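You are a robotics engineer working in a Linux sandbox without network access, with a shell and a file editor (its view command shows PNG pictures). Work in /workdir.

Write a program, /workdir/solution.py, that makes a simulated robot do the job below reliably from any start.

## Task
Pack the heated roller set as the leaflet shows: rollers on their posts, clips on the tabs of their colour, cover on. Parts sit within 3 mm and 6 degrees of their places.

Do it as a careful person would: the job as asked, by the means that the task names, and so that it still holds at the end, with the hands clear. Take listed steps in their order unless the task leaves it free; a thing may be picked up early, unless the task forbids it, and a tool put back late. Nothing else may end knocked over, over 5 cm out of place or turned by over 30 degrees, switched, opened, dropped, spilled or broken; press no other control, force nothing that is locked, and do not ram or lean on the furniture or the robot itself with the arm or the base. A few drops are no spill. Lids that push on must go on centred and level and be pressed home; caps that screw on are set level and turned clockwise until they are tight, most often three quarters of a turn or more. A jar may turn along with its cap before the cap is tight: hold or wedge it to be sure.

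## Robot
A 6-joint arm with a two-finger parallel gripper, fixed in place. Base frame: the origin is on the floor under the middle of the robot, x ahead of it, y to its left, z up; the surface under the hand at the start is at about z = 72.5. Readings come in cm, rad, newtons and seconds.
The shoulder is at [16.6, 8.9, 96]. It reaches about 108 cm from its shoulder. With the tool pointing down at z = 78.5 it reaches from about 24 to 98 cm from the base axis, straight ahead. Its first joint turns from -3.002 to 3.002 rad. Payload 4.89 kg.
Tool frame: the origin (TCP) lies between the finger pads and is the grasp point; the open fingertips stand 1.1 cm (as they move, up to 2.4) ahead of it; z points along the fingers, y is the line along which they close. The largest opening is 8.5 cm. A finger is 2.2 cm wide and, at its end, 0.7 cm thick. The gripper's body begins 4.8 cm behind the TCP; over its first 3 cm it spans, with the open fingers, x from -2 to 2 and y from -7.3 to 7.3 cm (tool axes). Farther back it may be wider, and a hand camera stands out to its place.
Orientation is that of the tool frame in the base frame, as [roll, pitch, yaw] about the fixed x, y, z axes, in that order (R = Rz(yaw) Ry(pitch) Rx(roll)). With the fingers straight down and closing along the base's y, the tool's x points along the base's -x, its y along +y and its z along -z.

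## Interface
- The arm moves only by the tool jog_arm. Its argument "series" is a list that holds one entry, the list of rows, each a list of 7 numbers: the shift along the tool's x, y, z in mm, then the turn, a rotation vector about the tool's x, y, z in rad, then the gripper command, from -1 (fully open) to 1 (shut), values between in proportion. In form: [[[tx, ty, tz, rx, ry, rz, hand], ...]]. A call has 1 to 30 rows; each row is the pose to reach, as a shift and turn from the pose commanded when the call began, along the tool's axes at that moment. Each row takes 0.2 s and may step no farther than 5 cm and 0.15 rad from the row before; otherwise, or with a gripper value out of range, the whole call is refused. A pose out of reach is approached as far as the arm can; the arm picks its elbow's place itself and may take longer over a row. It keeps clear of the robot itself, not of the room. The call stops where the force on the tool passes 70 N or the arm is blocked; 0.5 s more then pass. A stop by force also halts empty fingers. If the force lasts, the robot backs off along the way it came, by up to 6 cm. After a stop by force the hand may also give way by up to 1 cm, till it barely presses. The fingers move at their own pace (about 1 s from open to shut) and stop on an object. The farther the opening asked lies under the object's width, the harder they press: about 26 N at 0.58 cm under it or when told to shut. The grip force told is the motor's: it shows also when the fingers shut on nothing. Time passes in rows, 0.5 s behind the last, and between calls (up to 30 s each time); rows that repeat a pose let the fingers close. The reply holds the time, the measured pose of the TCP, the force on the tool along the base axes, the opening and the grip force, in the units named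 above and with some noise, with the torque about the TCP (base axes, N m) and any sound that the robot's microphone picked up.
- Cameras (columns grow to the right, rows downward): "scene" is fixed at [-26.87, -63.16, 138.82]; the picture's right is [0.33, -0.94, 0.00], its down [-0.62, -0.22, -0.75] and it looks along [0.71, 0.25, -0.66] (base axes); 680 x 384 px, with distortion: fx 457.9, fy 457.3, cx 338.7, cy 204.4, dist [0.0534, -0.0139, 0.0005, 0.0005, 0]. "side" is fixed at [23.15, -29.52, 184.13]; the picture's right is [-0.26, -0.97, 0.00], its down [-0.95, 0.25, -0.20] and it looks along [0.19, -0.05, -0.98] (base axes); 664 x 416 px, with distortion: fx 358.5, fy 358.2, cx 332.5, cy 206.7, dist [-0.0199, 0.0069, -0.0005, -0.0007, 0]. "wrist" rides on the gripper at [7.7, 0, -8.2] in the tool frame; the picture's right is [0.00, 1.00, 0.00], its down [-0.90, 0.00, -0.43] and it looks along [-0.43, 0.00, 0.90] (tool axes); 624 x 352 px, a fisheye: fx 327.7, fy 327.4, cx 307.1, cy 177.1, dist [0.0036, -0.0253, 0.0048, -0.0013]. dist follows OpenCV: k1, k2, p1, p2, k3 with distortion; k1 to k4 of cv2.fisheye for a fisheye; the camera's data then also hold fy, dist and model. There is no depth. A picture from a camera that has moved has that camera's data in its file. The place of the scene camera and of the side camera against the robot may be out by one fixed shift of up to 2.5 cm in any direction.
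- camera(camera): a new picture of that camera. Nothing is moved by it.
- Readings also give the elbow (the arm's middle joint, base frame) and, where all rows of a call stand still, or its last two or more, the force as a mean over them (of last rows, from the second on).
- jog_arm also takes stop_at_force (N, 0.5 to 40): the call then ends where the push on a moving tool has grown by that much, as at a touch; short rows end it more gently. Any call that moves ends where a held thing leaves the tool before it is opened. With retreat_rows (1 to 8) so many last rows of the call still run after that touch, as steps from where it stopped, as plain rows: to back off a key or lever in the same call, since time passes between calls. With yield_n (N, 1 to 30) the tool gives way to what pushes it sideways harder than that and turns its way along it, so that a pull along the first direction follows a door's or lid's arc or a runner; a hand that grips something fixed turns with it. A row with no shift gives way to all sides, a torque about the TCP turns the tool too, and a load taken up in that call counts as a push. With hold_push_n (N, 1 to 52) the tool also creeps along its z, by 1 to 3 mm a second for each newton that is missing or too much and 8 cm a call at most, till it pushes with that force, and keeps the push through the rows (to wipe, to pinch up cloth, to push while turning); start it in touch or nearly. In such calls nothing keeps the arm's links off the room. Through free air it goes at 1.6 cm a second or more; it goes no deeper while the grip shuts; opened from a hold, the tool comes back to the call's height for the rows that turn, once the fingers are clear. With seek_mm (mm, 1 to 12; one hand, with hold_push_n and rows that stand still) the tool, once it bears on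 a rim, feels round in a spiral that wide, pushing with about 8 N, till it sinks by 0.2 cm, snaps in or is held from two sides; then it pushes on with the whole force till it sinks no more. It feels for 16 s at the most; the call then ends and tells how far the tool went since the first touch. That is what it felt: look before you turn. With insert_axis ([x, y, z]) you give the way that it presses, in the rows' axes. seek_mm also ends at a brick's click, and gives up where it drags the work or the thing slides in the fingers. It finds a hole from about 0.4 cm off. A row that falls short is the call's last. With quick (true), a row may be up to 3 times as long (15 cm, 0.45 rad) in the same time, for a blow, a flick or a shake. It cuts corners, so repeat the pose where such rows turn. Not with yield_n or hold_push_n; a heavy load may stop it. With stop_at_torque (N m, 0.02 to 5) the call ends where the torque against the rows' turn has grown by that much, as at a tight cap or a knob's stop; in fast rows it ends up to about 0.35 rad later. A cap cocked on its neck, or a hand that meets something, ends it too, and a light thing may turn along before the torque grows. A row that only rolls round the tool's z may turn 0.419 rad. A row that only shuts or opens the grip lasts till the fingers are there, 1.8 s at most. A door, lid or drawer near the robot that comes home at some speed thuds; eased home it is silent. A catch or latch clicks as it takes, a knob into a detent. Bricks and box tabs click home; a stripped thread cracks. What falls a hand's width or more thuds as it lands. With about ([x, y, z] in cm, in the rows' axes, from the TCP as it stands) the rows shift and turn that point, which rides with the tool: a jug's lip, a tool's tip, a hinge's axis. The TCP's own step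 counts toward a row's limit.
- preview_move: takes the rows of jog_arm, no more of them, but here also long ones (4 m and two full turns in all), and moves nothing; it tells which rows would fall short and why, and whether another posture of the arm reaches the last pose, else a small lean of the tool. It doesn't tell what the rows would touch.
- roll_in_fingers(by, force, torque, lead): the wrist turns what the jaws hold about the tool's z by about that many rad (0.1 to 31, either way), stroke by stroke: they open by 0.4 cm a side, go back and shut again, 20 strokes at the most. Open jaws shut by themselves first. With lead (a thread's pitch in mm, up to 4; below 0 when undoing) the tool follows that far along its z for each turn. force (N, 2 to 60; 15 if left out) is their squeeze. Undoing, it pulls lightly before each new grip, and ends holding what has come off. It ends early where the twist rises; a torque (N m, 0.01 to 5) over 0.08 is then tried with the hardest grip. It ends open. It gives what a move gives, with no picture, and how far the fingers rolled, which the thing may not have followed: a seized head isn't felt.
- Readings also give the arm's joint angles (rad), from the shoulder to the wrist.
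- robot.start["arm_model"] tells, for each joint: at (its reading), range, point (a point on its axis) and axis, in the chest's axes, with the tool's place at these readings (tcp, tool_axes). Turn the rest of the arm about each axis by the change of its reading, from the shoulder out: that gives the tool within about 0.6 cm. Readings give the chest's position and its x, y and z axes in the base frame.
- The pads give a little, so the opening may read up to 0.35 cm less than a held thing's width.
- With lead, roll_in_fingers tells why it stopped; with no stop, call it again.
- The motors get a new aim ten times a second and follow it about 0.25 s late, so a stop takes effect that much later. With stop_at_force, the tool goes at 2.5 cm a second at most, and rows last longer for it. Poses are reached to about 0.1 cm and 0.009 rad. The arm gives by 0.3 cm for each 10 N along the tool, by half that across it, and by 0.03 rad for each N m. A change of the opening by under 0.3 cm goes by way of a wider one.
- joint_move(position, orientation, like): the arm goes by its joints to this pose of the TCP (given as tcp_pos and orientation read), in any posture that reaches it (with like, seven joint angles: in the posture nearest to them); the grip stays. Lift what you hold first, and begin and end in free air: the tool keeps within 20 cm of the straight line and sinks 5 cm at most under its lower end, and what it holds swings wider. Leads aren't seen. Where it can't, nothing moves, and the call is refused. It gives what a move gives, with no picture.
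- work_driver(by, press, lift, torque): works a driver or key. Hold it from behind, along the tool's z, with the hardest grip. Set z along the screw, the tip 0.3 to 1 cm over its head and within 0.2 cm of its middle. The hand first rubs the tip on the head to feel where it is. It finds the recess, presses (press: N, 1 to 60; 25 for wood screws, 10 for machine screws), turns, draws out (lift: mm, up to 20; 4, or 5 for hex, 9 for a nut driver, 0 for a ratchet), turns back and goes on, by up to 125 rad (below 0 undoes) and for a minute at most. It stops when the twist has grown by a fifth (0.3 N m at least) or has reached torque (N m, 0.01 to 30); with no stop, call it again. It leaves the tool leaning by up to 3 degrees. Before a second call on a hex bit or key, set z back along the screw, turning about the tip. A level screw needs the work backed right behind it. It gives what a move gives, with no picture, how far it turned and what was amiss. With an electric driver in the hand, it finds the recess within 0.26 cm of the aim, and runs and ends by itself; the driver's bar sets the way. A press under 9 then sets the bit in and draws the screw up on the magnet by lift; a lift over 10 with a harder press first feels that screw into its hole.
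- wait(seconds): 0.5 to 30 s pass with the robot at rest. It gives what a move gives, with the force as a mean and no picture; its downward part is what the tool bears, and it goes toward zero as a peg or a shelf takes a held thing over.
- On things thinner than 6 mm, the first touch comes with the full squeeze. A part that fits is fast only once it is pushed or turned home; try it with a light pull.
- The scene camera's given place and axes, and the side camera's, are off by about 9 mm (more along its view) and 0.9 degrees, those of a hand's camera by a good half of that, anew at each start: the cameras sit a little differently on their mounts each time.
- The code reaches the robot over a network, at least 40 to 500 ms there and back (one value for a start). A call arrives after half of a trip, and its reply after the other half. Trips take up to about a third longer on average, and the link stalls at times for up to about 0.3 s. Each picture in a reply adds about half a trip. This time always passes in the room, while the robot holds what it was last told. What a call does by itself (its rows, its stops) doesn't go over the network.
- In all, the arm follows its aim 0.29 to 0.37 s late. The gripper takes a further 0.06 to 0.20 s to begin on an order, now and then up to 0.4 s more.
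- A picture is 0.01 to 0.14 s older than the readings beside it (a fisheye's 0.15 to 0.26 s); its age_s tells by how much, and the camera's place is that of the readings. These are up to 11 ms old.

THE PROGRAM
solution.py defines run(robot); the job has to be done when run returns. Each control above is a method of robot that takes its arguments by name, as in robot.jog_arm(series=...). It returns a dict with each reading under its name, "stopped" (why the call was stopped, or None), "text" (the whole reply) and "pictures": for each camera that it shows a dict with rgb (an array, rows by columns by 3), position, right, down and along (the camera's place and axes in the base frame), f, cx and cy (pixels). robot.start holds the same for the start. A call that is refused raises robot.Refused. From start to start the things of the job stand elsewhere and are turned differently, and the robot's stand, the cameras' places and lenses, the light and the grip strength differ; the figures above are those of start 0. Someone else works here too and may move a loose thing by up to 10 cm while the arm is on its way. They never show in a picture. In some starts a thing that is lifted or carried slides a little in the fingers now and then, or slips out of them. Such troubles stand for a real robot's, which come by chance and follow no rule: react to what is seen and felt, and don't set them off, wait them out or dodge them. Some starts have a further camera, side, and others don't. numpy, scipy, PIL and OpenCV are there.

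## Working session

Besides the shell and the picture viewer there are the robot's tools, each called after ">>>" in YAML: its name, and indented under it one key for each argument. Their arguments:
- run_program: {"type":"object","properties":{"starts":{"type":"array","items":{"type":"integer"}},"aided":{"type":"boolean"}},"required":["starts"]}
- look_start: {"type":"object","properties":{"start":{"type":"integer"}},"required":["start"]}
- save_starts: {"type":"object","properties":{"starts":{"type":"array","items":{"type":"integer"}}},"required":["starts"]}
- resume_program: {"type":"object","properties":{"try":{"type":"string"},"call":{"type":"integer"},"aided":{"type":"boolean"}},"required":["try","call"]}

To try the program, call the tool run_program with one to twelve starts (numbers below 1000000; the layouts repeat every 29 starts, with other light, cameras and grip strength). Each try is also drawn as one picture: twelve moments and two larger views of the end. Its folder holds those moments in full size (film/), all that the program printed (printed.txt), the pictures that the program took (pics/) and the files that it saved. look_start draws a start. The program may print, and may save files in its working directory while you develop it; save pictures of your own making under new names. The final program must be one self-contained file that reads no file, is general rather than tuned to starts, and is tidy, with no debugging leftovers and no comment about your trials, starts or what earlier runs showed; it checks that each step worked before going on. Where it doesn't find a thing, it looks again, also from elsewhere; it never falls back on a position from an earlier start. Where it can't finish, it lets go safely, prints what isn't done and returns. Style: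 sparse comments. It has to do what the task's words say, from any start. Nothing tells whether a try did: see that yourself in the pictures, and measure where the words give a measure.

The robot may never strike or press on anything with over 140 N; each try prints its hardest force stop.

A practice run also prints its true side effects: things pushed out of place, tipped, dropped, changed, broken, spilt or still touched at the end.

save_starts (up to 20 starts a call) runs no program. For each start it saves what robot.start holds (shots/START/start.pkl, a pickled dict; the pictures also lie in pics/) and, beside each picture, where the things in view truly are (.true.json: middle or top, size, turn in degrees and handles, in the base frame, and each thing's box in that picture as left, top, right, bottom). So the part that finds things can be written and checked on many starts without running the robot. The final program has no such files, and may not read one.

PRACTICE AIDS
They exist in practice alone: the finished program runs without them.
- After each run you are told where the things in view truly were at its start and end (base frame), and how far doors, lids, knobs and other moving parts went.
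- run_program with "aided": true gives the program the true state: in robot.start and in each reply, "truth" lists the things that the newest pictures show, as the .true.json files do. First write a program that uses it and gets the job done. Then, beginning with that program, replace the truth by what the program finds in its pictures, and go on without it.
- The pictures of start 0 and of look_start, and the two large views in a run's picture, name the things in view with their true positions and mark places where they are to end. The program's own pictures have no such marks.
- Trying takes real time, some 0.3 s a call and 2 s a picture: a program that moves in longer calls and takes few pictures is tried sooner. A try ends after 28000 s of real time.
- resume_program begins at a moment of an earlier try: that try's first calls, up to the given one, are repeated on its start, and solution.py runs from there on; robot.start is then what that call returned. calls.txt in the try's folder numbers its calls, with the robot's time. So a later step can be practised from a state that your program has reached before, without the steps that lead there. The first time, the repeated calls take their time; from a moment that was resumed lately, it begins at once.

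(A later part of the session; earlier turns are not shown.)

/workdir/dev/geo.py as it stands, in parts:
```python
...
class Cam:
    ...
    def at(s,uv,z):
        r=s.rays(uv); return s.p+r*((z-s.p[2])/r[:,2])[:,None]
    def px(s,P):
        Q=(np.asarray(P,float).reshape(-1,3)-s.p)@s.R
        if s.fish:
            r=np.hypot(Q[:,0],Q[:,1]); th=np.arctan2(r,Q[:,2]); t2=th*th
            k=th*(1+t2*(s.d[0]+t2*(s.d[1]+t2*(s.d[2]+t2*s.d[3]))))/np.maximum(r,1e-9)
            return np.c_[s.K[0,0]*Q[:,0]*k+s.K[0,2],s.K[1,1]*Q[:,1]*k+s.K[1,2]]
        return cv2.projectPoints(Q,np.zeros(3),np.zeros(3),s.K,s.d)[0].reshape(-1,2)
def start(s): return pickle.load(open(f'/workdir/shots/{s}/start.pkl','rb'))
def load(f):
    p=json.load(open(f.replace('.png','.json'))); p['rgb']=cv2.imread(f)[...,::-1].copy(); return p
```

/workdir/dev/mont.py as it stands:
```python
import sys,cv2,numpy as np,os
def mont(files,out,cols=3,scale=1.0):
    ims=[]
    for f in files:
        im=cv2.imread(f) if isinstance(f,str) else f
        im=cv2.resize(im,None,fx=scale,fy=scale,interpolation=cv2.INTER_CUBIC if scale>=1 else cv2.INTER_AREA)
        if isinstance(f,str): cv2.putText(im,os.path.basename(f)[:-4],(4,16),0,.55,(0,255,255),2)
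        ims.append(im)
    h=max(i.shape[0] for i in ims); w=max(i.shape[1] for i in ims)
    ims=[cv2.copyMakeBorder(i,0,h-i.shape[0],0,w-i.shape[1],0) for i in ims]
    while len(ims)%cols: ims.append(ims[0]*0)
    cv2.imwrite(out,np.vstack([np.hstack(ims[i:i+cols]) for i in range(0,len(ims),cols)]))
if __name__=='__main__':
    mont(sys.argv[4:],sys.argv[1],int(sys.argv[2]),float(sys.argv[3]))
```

View /workdir/view/a.png

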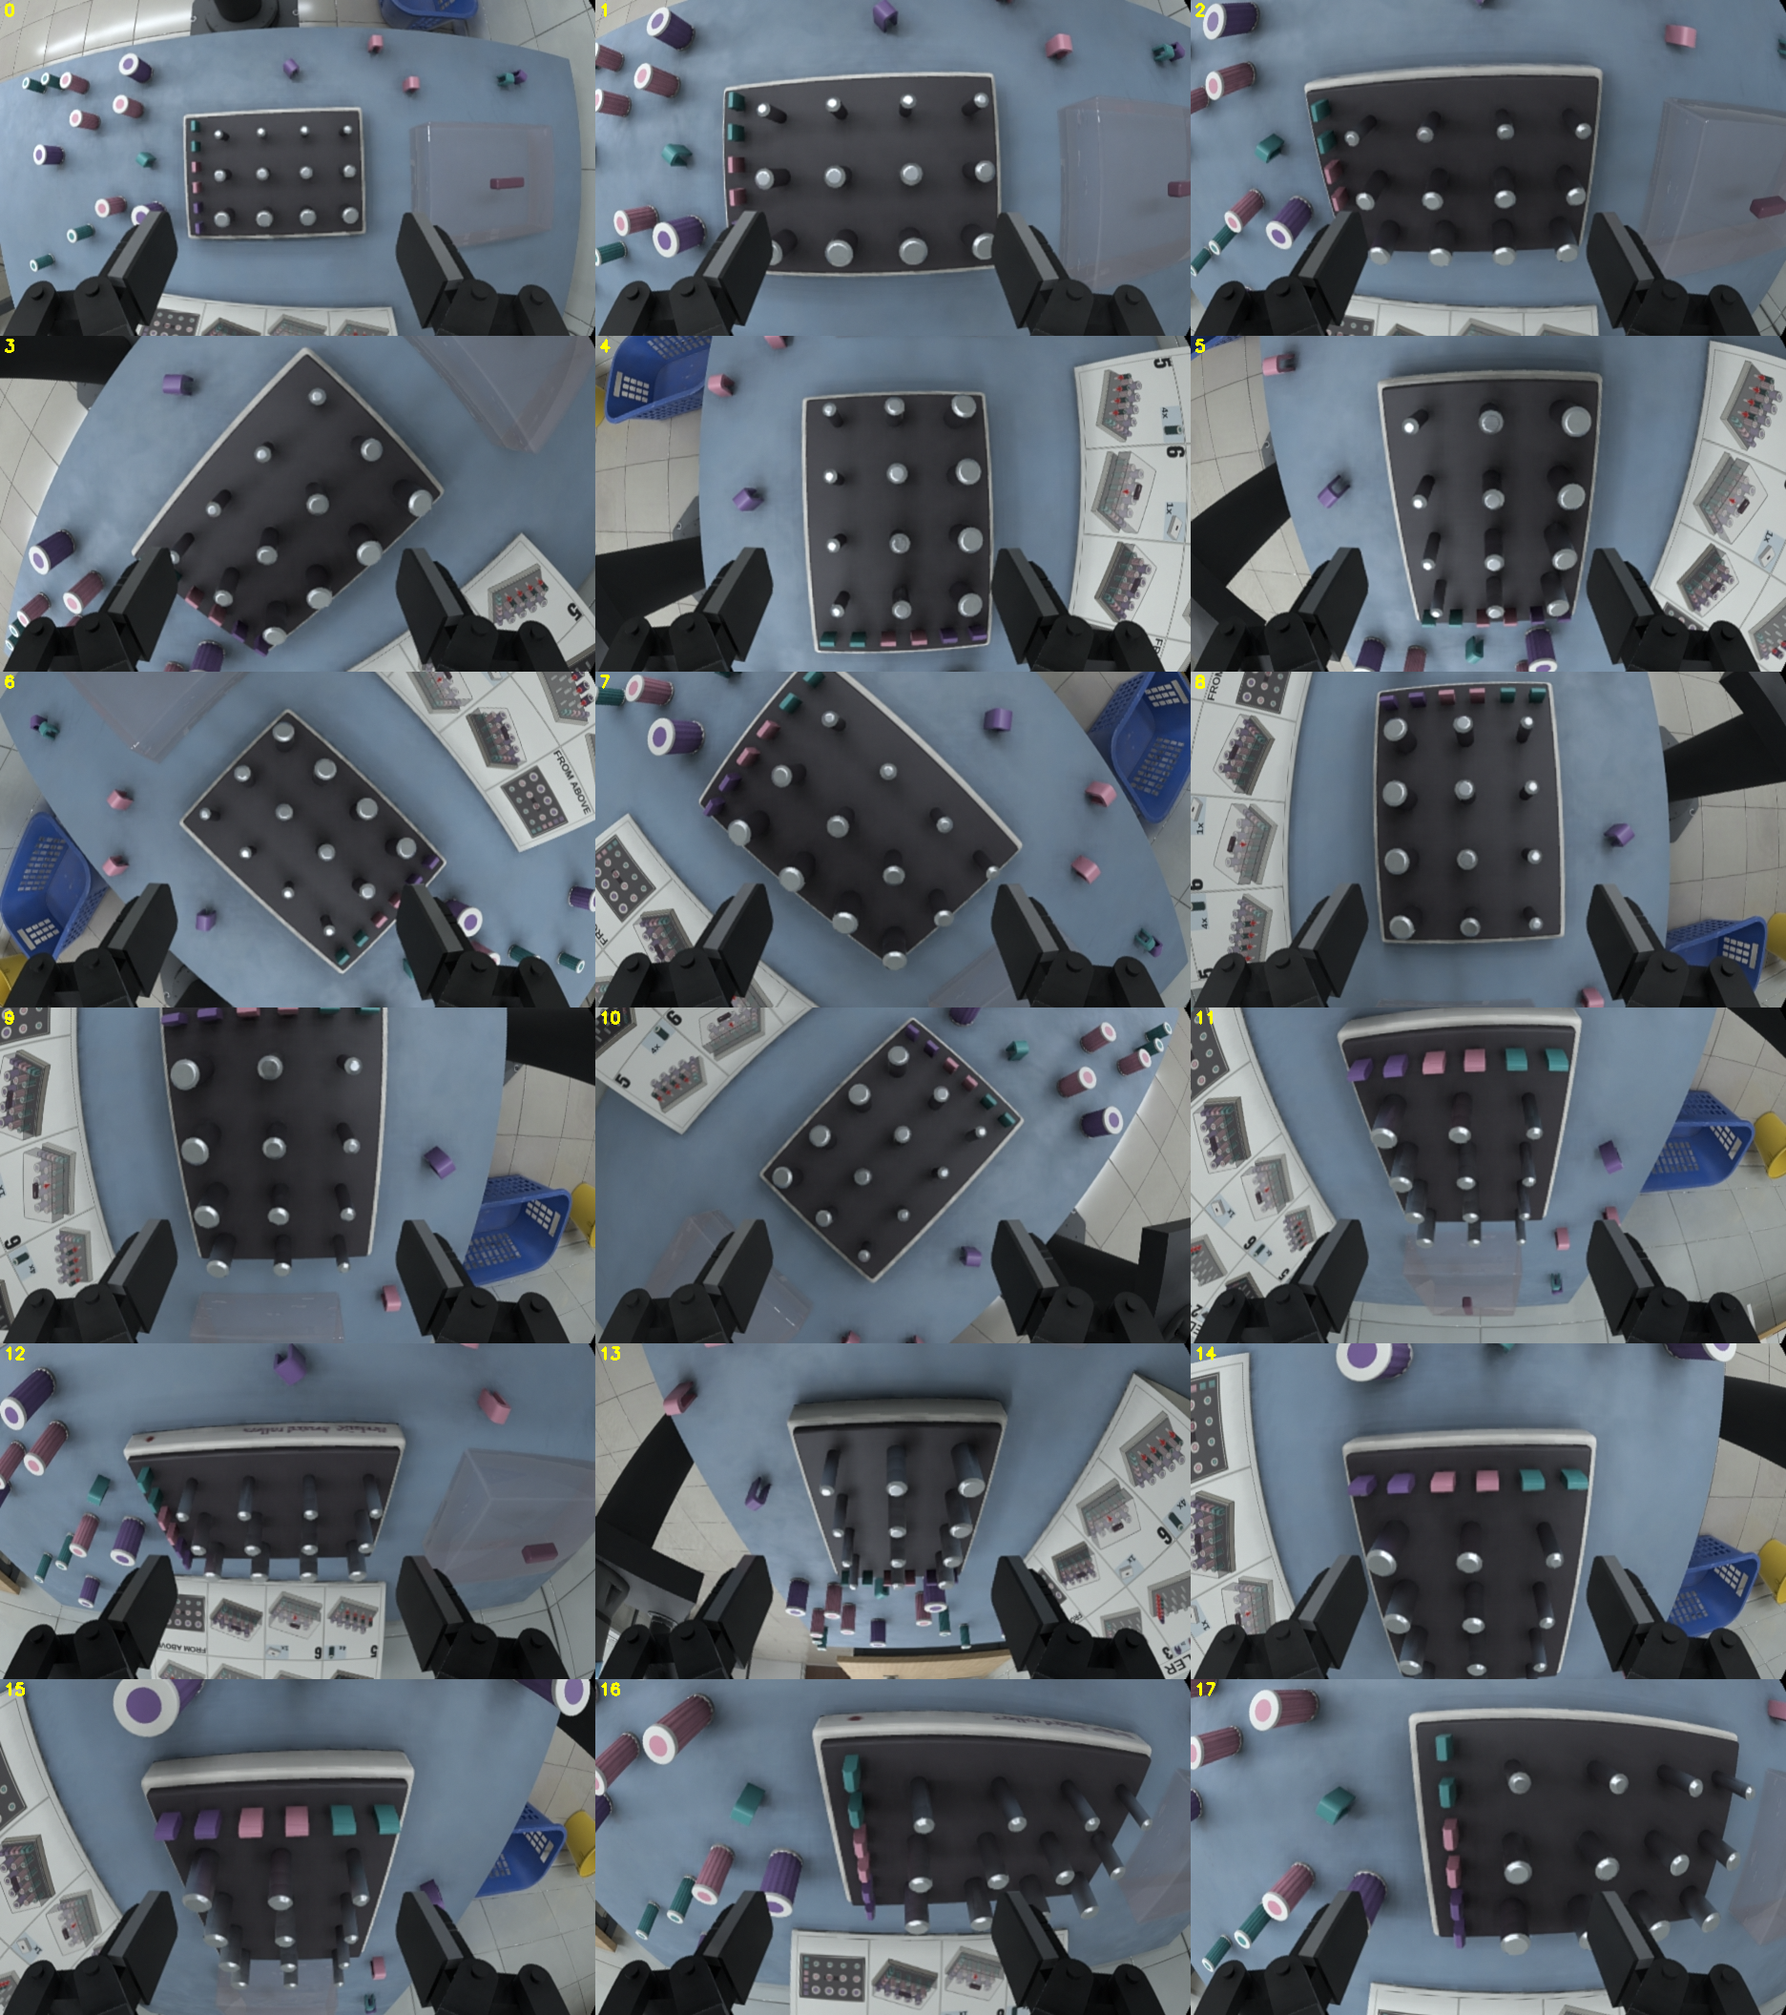

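View /workdir/view/b.png

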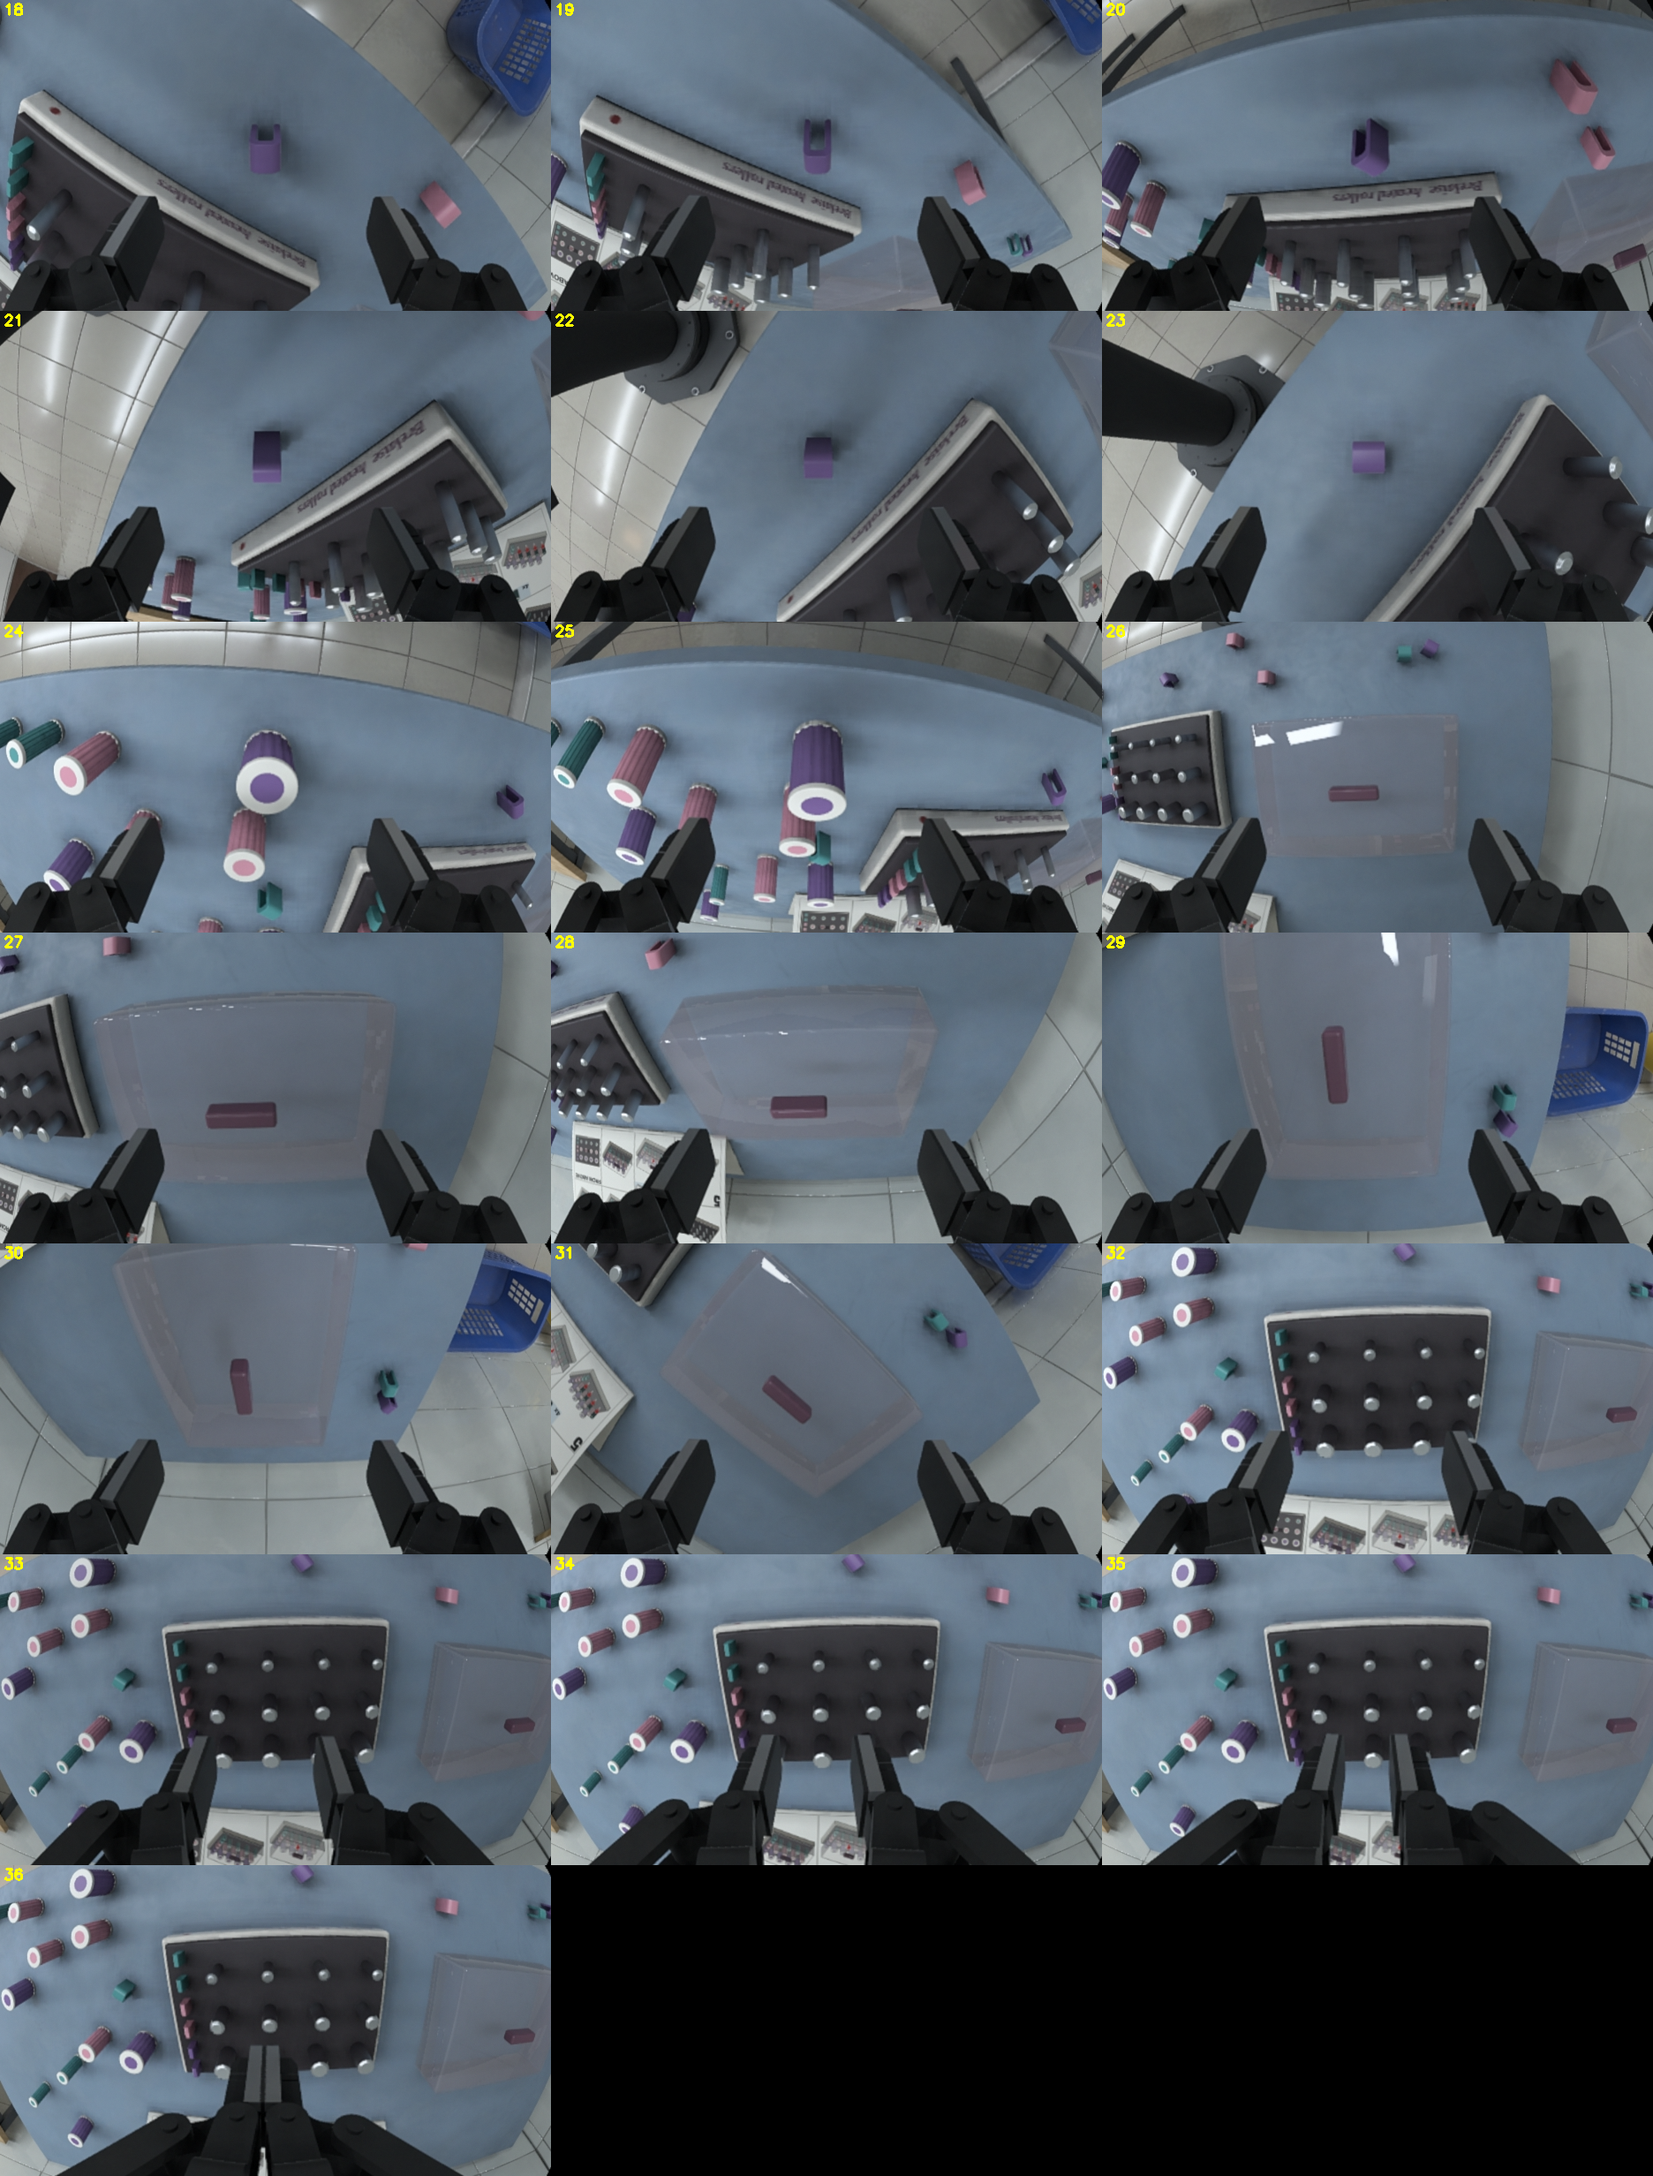

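```bash
cd /workdir; python3 - <<'EOF'
import sys; sys.path.insert(0,'/workdir/dev')
from mont import *; import pickle
L=pickle.load(open('runs/004_start0/log.pkl','rb'))
def cr(i,x,y,w=120,h=120):
    return L[i]['pic']['rgb'][max(0,y-h//2):y+h//2,max(0,x-w//2):x+w//2,::-1].copy()
mont([cr(18,300,170),cr(19,300,165),cr(20,303,165),cr(21,303,165),cr(24,303,170),cr(25,303,170),cr(14,290,150),cr(15,290,150),cr(16,270,130),cr(1,290,220),cr(2,290,230),cr(29,265,150),cr(28,280,195),cr(16,270,60),cr(15,200,100),cr(17,300,150)],'view/a.png',4,4)
EOF
```

```text
(no output)
```

View /workdir/view/a.png

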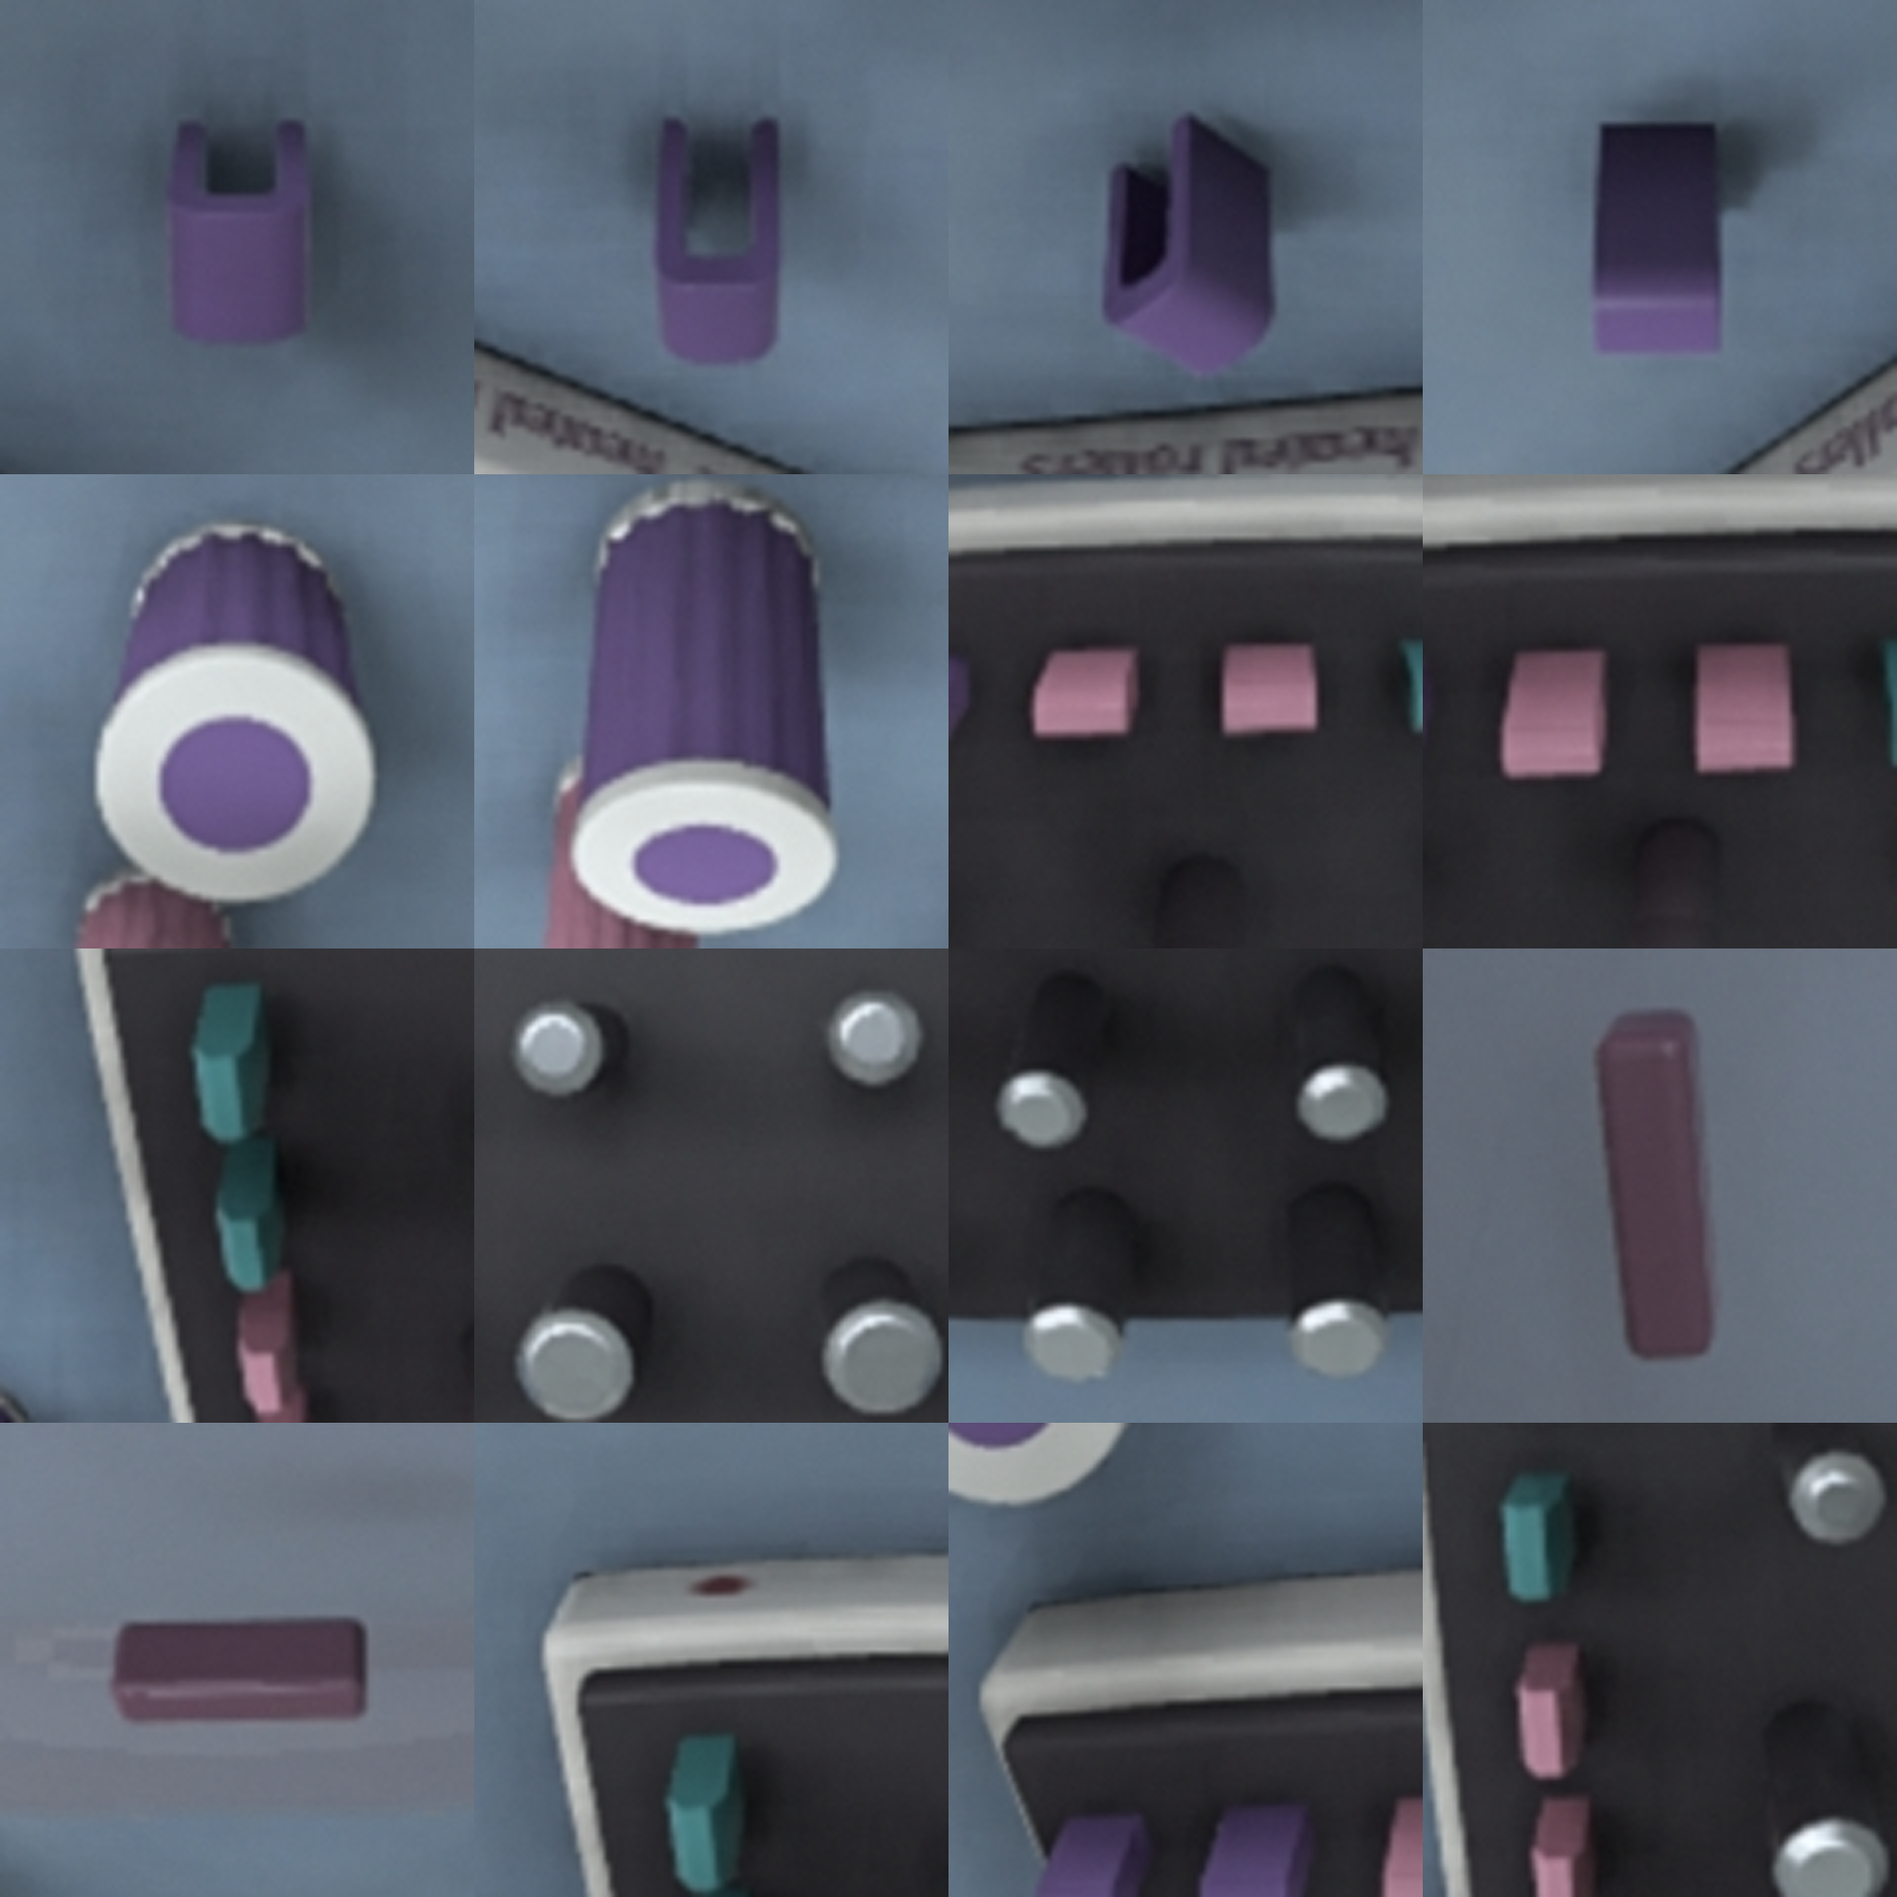

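```bash
cd /workdir; cat > dev/ba1.py <<'EOF'
import sys; sys.path.insert(0,'/workdir/dev')
from geo import *; from mont import mont
from scipy.optimize import least_squares
from scipy.spatial.transform import Rotation as Rot
from scipy.ndimage import map_coordinates, gaussian_filter1d
np.set_printoptions(precision=3,suppress=True,linewidth=160)
L=pickle.load(open('runs/004_start0/log.pkl','rb'))[:33]
cams=[Cam(l['pic']) for l in L]
def circle(cam,c,r,sign,span):
    g=cam.rgb.astype('f4')[...,1]
    c=np.array(c,float)
    for it,sp in enumerate((span,span*.6,span*.4)):
        a=np.linspace(0,2*np.pi,40,endpoint=False); n=np.c_[np.cos(a),np.sin(a),0*a]
        t=np.linspace(-sp,sp,41)
        P=c+n[:,None]*(r+t)[None,:,None]
        uv=cam.px(P.reshape(-1,3))
        if uv.min()<2 or uv[:,0].max()>620 or uv[:,1].max()>349: return None
        v=map_coordinates(g,uv.T[::-1],order=1).reshape(40,41)
        d=sign*gaussian_filter1d(v,2,axis=1,order=1,mode='nearest')
        k=np.clip(d.argmax(1),1,39); i=np.arange(40)
        y0,y1,y2=d[i,k-1],d[i,k],d[i,k+1]
        e=t[k]+(t[1]-t[0])*np.clip(.5*(y0-y2)/np.minimum(y0-2*y1+y2,-1e-6),-1,1)
        A=np.c_[n[:,:2],np.ones(40)]; w=np.ones(40)
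        for _ in range(5):
            x=np.linalg.lstsq(A*w[:,None],e*w,rcond=None)[0]; res=e-A@x; w=1/np.sqrt(1+(res/.04)**2)
        c[:2]+=x[:2]; r+=x[2]
    con=np.median(sign*(v[:,-5:].mean(1)-v[:,:5].mean(1)))
    return c,r,np.sqrt(np.mean(res**2)),con
T=json.load(open('shots/0/pics/000_side.true.json'))['things'][:12]
pts=[np.array(t['centre'])+[0,0,3] for t in T]; rad=[t['size'][0]*.26 for t in T]; sg=[1]*12
# posts from view 0
uv=np.array([[221,136],[264,134],[309,132],[352,131],[222,176],[266,176],[310,175],[354,174],[224,220],[268,221],[312,220],[354,218]])*1872/1812
pts+=list(cams[0].at(uv,79.8)); rad+=[.55]*4+[.75]*4+[.9]*4; sg+=[-1]*12
pts=np.array(pts); true=pts[:12].copy()
Pc=[c.p.copy() for c in cams]; Rc=[c.R.copy() for c in cams]
mp=np.mean([l['R'].T@(c.p-l['p']) for l,c in zip(L,cams)],0); mR=Rot.from_matrix([l['R'].T@c.R for l,c in zip(L,cams)]).mean().as_matrix()
print('mount',mp)
Pt=[l['p']+l['R']@mp for l in L]; Rt=[l['R']@mR for l in L]
def setc(x,P,R):
    Q=Rot.from_rotvec(x[3:6]).as_matrix()
    for c,p,r in zip(cams,P,R): c.p=p+r@x[:3]; c.R=r@Q
x=np.zeros(6)
for it in range(4):
    setc(x,Pc,Rc); obs=[]
    for i,c in enumerate(cams):
        for j,p in enumerate(pts):
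            ray=(c.p-p)/np.linalg.norm(c.p-p)
            if ray[2]<(.6 if j<12 else .8) or -ray@c.R[:,2]<.5: continue
            m=circle(c,p,rad[j],sg[j],rad[j]*(.7 if it<2 else .4))
            if m is None or m[2]>.06 or m[3]<35 or abs(m[1]/rad[j]-1)>.25: continue
            obs.append((i,j,c.px(m[0])[0],m[1]))
    I=np.array([o[0] for o in obs]); J=np.array([o[1] for o in obs]); U=np.array([o[2] for o in obs])
    def res(v,P,R):
        setc(v,P,R); X=v[6:].reshape(-1,3); out=np.zeros_like(U)
        for i,c in enumerate(cams):
            if (I==i).any(): out[I==i]=c.px(X[J[I==i]])-U[I==i]
        return np.r_[out.ravel(),(X-pts).ravel()*.01]
    for name,P,R in (('tcp',Pt,Rt),('mean',[(a+b)/2 for a,b in zip(Pt,Pc)],Rc),('cam',Pc,Rc)):
        s=least_squares(res,np.r_[x,pts.ravel()],args=(P,R),loss='soft_l1',f_scale=.4)
        r=s.fun[:2*len(U)].reshape(-1,2)
        print(name,len(obs),s.x[:6],'rms rollers',np.sqrt((r[J<12]**2).mean()),np.median(abs(r[J<12])),'posts',np.sqrt((r[J>=12]**2).mean()),np.median(abs(r[J>=12])))
    x=s.x[:6]; pts=s.x[6:].reshape(-1,3)
    rad=[np.median([o[3] for o in obs if o[1]==j] or [rad[j]]) for j in range(24)]
print(np.c_[pts[:12]-true,rad[:12],np.bincount(J,minlength=24)[:12]])
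Q=pts[12:]; u=(Q[0::4]-Q[3::4]).mean(0); u[2]=0; u/=np.linalg.norm(u); v=np.cross([0,0,1],u)
print(np.degrees(np.arctan2(u[1],u[0])),Q.mean(0)); print(np.c_[(Q-Q.mean(0))@u,(Q-Q.mean(0))@v,Q[:,2],rad[12:]])
for i in range(len(cams)):
    if (I==i).sum()>3: print(i,(I==i).sum(),r[I==i].mean(0),r[I==i].std(0))
pickle.dump(dict(x=x,pts=pts,u=u),open('dev/ba1.pkl','wb'))
EOF
time python3 dev/ba1.py
```

```text
mount [ 7.648 -0.013 -8.01 ]
tcp 49 [ 0.252  0.553  0.516 -0.003  0.003 -0.001] rms rollers 0.15204270756933466 0.09751391463349535 posts 0.27123435325974304 0.061118434500613716
mean 49 [ 0.284  0.633  0.582 -0.     0.002 -0.001] rms rollers 0.11552472665746141 0.031637070731378 posts 0.2702562385168391 0.08339241634192263
cam 49 [ 0.266  0.642  0.631  0.     0.002 -0.001] rms rollers 0.1247101242165494 0.04991383985556297 posts 0.26973772036622734 0.08621654747337004
tcp 113 [ 0.265  0.575  0.453 -0.003  0.003 -0.001] rms rollers 0.19341806636507183 0.11588176573661713 posts 0.360692990620943 0.22023955934699302
mean 113 [ 0.265  0.635  0.507 -0.001  0.002 -0.001] rms rollers 0.12836133321385879 0.0927621971203223 posts 0.3477206550117133 0.18469524586299713
cam 113 [ 0.262  0.646  0.558 -0.     0.002 -0.001] rms rollers 0.11615992351570188 0.07495435590158195 posts 0.3745230312234703 0.20488916622089448
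tcp 160 [ 0.264  0.59   0.455 -0.003  0.003 -0.001] rms rollers 0.20197647831961965 0.11533754372359084 posts 0.4193716365546929 0.2599631713802495
mean 160 [ 0.266  0.644  0.525 -0.001  0.002 -0.001] rms rollers 0.14595344788917827 0.07595166570371248 posts 0.3859404944169924 0.23813011621634672
cam 160 [ 0.267  0.649  0.583 -0.     0.002 -0.001] rms rollers 0.13377159614776732 0.08398933849593959 posts 0.4067325074593758 0.2514489004285707
tcp 159 [ 0.261  0.594  0.447 -0.003  0.003 -0.001] rms rollers 0.20457181311296702 0.11721164182958432 posts 0.43000669692203597 0.2613085572561147
mean 159 [ 0.262  0.648  0.516 -0.001  0.003 -0.001] rms rollers 0.1449691712582089 0.07887845494212087 posts 0.3960637970926056 0.22542446247371117
cam 159 [ 0.264  0.654  0.574 -0.     0.002 -0.001] rms rollers 0.13082123259953932 0.08648526205094953 posts 0.41658744140666404 0.25092271608995986
[[ 0.167 -0.035 -0.113  0.952  1.   ]
 [ 0.089 -0.089 -0.168  0.966  5.   ]
 [ 0.     0.     0.     0.936  0.   ]
 [ 0.054 -0.115 -0.165  0.972  6.   ]
 [ 0.062 -0.135 -0.194  0.786  2.   ]
 [ 0.086 -0.071 -0.147  0.771  5.   ]
 [ 0.104 -0.067 -0.163  0.783  9.   ]
 [ 0.119 -0.023 -0.109  0.771  2.   ]
 [ 0.106  0.036 -0.078  0.595  1.   ]
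 [ 0.141  0.021 -0.102  0.558  0.   ]
 [ 0.     0.     0.     0.598  0.   ]
 [ 0.     0.     0.     0.598  0.   ]]
-134.98207225073836 [ 56.829 -33.089  80.441]
[[ 8.377 -5.493 80.416  0.508]
 [ 2.785 -5.493 80.371  0.503]
 [-2.794 -5.498 80.382  0.489]
 [-8.364 -5.491 80.333  0.481]
 [ 8.373 -0.152 80.488  0.779]
 [ 2.789 -0.13  80.466  0.787]
 [-2.814 -0.11  80.421  0.775]
 [-8.387 -0.146 80.455  0.799]
 [ 8.372  5.633 80.459  1.026]
 [ 2.804  5.625 80.493  1.038]
 [-2.786  5.629 80.487  1.05 ]
 [-8.356  5.625 80.526  1.048]]
0 16 [ 0.079 -0.051] [0.222 0.205]
1 15 [ 0.12  -0.116] [0.257 0.435]
2 10 [-0.118  0.16 ] [0.479 0.177]
3 12 [ 0.256 -0.162] [0.402 0.464]
4 11 [ 0.015 -0.186] [0.315 0.327]
5 7 [-0.149 -0.139] [0.478 0.286]
6 13 [-0.244  0.417] [0.19  0.278]
7 13 [-0.183  0.083] [0.32  0.404]
8 12 [ 0.31  -0.016] [0.367 0.225]
9 9 [-0.419 -0.095] [0.374 0.328]
10 13 [ 0.32  -0.093] [0.351 0.278]
17 6 [-0.198  0.074] [0.384 0.209]
32 16 [-0.102  0.002] [0.387 0.14 ]
real	0m51.127s
user	0m50.468s
sys	0m0.723s
```

```bash
cd /workdir; python3 - <<'EOF'
import sys; sys.path.insert(0,'/workdir/dev')
from geo import *
from scipy.spatial.transform import Rotation as Rot
np.set_printoptions(precision=4,suppress=True,linewidth=160)
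L=pickle.load(open('runs/004_start0/log.pkl','rb'))
cams=[Cam(l['pic']) for l in L]
A=np.vstack([np.c_[l['R'],np.eye(3)] for l in L]); b=np.concatenate([c.p-l['p'] for l,c in zip(L,cams)])
x=np.linalg.lstsq(A,b,rcond=None)[0]; print(x); r=(b-A@x).reshape(-1,3); print(r.std(0))
M=Rot.from_matrix([l['R'].T@c.R for l,c in zip(L,cams)]).mean().as_matrix()
w=np.concatenate([Rot.from_matrix(c.R@(l['R']@M).T).as_rotvec() for l,c in zip(L,cams)])
y=np.linalg.lstsq(A,w,rcond=None)[0]; print(y); rr=(w-A@y).reshape(-1,3); print(rr.std(0))
for l,a,c in zip(L,r,rr): print(l['p'],a,c*1000)
EOF
```

```text
[ 7.6837  0.     -8.1408  0.0548 -0.0654 -0.1328]
[0.0178 0.0168 0.0162]
[-0.0004  0.0005  0.0008 -0.0011 -0.0003  0.0007]
[0.0005 0.0007 0.0007]
[ 58.61 -33.78 110.38] [ 0.0125  0.0192 -0.0114] [-0.0242 -0.3172 -0.0501]
[ 58.8  -33.93  93.21] [-0.0275 -0.0208  0.0086] [-0.1448 -0.2652 -0.1215]
[ 53.5  -28.33  93.14] [ 0.0001  0.0214 -0.0034] [-0.2215  0.146  -0.0895]
[ 56.55 -30.14  93.6 ] [-0.0029 -0.0178 -0.0168] [ 0.4224  1.1531 -0.5122]
[ 54.14 -33.75  95.32] [0.0075 0.0205 0.0087] [ 0.0716 -0.8617 -0.9042]
[ 59.66 -28.5   93.13] [ 0.0136 -0.0342  0.0021] [ 0.5961 -0.4422  0.8273]
[ 53.32 -31.47 100.26] [ 0.0209 -0.0102 -0.0105] [0.3808 0.9717 0.6136]
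[ 55.18 -31.43  93.57] [-0.021  -0.0088 -0.0214] [ 0.0528 -0.826  -1.2136]
[ 58.8  -29.38  95.31] [ 0.0063 -0.0014  0.0057] [-0.1731  0.0406  0.141 ]
[ 53.44 -34.48  93.09] [-0.      0.0239  0.0069] [-0.2422  0.6304 -0.4741]
[ 56.57 -28.28 100.37] [ 0.0126 -0.0069 -0.0407] [ 0.4342  0.1645 -1.0107]
[ 45.48 -41.65  92.89] [ 0.0129 -0.0012 -0.0106] [-0.256   0.36    0.4175]
[ 46.26 -20.58  92.79] [ 0.0017 -0.0067 -0.0119] [0.4524 0.0963 0.874 ]
[ 67.49 -21.16  92.77] [-0.0274  0.0227  0.0202] [ 0.9207 -0.1604  1.4067]
[ 47.15 -41.25  88.79] [0.0046 0.0302 0.0214] [-0.5278 -0.6398 -1.5185]
[ 44.48 -43.84  87.37] [-0.0009 -0.0147  0.0103] [-0.9555  0.9453 -1.1881]
[ 43.59 -34.82  88.72] [-0.0277 -0.0069 -0.0097] [ 0.4284 -0.0839  0.7043]
[ 47.44 -38.71  88.66] [-0.0178  0.0082 -0.0349] [-0.1681 -0.4425  0.067 ]
[ 46.41 -20.63  82.16] [-0.0255 -0.0339  0.0367] [-0.3928  0.1742  0.0567]
[ 41.52 -19.91  82.9 ] [-0.0205  0.0216 -0.0019] [-0.305  -0.1038  0.3139]
[ 43.39 -16.65  82.78] [ 0.0075  0.0331 -0.0115] [-1.3696 -0.0734 -0.4071]
[ 47.17 -15.81  82.74] [-0.0062 -0.0019 -0.0105] [0.0157 0.5079 0.0162]
[ 46.58 -19.83  84.05] [-0.0225  0.0053  0.0366] [0.0479 0.1664 0.1579]
[ 45.91 -23.99  81.49] [ 0.0204  0.0002 -0.0036] [ 0.1227  0.7445 -0.7751]
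[ 26.62 -36.74  85.28] [ 0.003  -0.015   0.0074] [ 1.0168 -0.7598 -0.0373]
[ 23.45 -34.01  84.05] [-0.0104 -0.0121 -0.0106] [1.1621 0.3579 0.2645]
[ 81.17  -7.16 105.58] [-0.0285  0.0039  0.0163] [-0.7325 -0.6998  0.6146]
[79.94 -5.66 94.41] [-0.0003  0.0227 -0.001 ] [ 0.1405  0.5538 -0.4325]
[73.38  1.25 94.77] [0.0103 0.0131 0.0002] [ 0.2253  1.2619 -1.1238]
[ 79.64 -10.1   94.35] [-0.0326  0.0104 -0.0132] [ 0.201  -1.3923 -0.2644]
[ 72.72 -16.67  94.99] [ 0.001  -0.0127  0.0091] [0.0632 1.477  0.6182]
[ 75.99  -7.88 100.8 ] [ 0.0326  0.0041 -0.0134] [-0.1677 -0.0507 -0.28  ]
[ 50.12 -30.13  99.91] [ 0.0209 -0.011   0.0113] [-0.2214 -0.5412  0.635 ]
[ 50.12 -30.13  99.91] [ 0.0209 -0.011   0.0113] [-0.2214 -0.5197  0.7021]
[ 50.12 -30.13  99.92] [ 0.0209 -0.011   0.0013] [-0.1884 -0.5104  0.635 ]
[ 50.12 -30.13  99.91] [ 0.0209 -0.011   0.0113] [-0.2214 -0.5197  0.7021]
[ 50.12 -30.13  99.91] [ 0.0209 -0.011   0.0113] [-0.2214 -0.5412  0.635 ]
```

```bash
cd /workdir; cat > dev/col.py <<'EOF'
import sys; sys.path.insert(0,'/workdir/dev')
from geo import *; from mont import mont
np.set_printoptions(precision=2,suppress=True,linewidth=160)
def chroma(rgb):
    l=np.log(cv2.GaussianBlur(rgb.astype('f4'),(0,0),.7)+6); return np.dstack([l[...,0]-l[...,1],l[...,2]-l[...,1]]),l[...,1]
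def hist(ab,g):
    H,_,_=np.histogram2d(ab[...,1].ravel(),ab[...,0].ravel(),bins=[np.linspace(-.6,1,161),np.linspace(-1.3,.9,221)])
    im=cv2.applyColorMap(np.clip(np.log1p(H)*45,0,255).astype('u1'),cv2.COLORMAP_JET)
    cv2.line(im,(130,0),(130,160),(255,255,255)); cv2.line(im,(0,60),(220,60),(255,255,255)); return im
ims=[]
for s in range(29):
    d=start(s); c=Cam(d['pictures']['wrist']); ab,g=chroma(c.rgb)
    T=json.load(open(f'shots/{s}/pics/000_wrist.true.json'))['things']
    P=np.array([t['centre'] for t in T]); Q=(P[:,None]+np.array([[4,0,0],[-4,0,0],[0,4,0],[0,-4,0]])).reshape(-1,3); Q[:,2]=72.5
    uv=c.px(Q).round().astype(int); uv=uv[(uv[:,0]>0)&(uv[:,0]<624)&(uv[:,1]>0)&(uv[:,1]<352)]
    ref=np.median(ab[uv[:,1],uv[:,0]],0)
    hp=c.rgb[...,1].astype('f4'); hp=hp-cv2.GaussianBlur(hp,(0,0),1.5)
    print(s,ref,np.median(c.rgb[uv[:,1],uv[:,0]],0),'noise %.2f'%np.median(abs(hp)),'sharp %.1f'%np.percentile(abs(hp),99.5))
    im=hist(ab-ref,g); cv2.putText(im,str(s),(2,14),0,.5,(255,255,255)); ims.append(im)
L=pickle.load(open('runs/004_start0/log.pkl','rb'))
for i in (0,1,6,12,19,21,24,27,30):
    ab,g=chroma(L[i]['pic']['rgb']); m=(abs(ab[...,0]+.2)<.08)&(abs(ab[...,1]-.17)<.08); print(i,np.median(ab[m],0),np.exp(np.median(g[m])))
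    ims.append(hist(ab-np.median(ab[m],0),g))
mont(ims,'view/a.png',7,1.25)
EOF
python3 dev/col.py
```

```text
0 [-0.16  0.14] [100.5 118.  136. ] noise 0.80 sharp 29.8
1 [-0.02  0.06] [101. 103. 111.] noise 0.72 sharp 27.0
2 [-0.07  0.09] [102. 108. 120.] noise 0.78 sharp 26.7
3 [-0.11  0.13] [ 87.  99. 115.] noise 0.72 sharp 24.5
4 [-0.12  0.1 ] [104. 118. 132.] noise 0.89 sharp 29.6
5 [-0.08  0.09] [ 94. 102. 112.] noise 0.80 sharp 32.9
6 [-0.08  0.06] [110. 114. 126.] noise 0.71 sharp 21.5
7 [-0.11  0.1 ] [ 92.  99. 110.] noise 0.77 sharp 32.8
8 [-0.08  0.08] [ 90.   97.5 106.5] noise 0.74 sharp 27.7
9 [-0.08  0.06] [ 97. 106. 112.] noise 0.73 sharp 24.6
10 [-0.13  0.11] [100. 114. 130.] noise 0.69 sharp 16.5
11 [-0.05  0.05] [ 92.  98. 104.] noise 0.68 sharp 23.0
12 [-0.1   0.15] [105. 117. 137.] noise 0.76 sharp 27.5
13 [-0.07  0.08] [113.5 123.  135.5] noise 0.88 sharp 27.9
14 [-0.09  0.1 ] [ 90.   97.5 108. ] noise 0.76 sharp 25.7
15 [-0.03  0.01] [134.5 140.  141. ] noise 0.91 sharp 35.9
16 [-0.12  0.11] [105. 120. 134.] noise 0.74 sharp 20.5
17 [0.01 0.06] [112. 103. 108.] noise 0.71 sharp 23.2
18 [-0.14  0.19] [ 95.  112.5 138.5] noise 0.68 sharp 18.3
19 [-0.12  0.09] [ 98. 111. 122.] noise 0.76 sharp 21.3
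20 [-0.08  0.1 ] [106.  116.  129.5] noise 0.83 sharp 34.9
21 [-0.07  0.06] [ 90.  95. 101.] noise 0.70 sharp 18.1
22 [-0.07  0.11] [ 97.5 103.5 117.5] noise 0.77 sharp 31.0
23 [-0.07  0.08] [114.  124.  135.5] noise 0.86 sharp 28.3
24 [-0.03  0.1 ] [104. 108. 118.] noise 0.74 sharp 26.7
25 [-0.1   0.09] [111.5 124.  138. ] noise 0.82 sharp 33.1
26 [-0.06  0.04] [ 96. 101. 107.] noise 0.73 sharp 19.0
27 [-0.07  0.12] [ 92.  95. 108.] noise 0.76 sharp 19.9
28 [-0.08  0.09] [100. 107. 115.] noise 0.71 sharp 20.9
0 [-0.15  0.13] 136.2868
1 [-0.15  0.13] 133.20804
6 [-0.15  0.13] 132.4046
12 [-0.15  0.13] 118.39216
19 [-0.16  0.13] 126.0911
21 [-0.15  0.13] 117.56604
24 [-0.15  0.13] 133.19824
27 [-0.16  0.13] 113.81885
30 [-0.16  0.13] 117.85152
```

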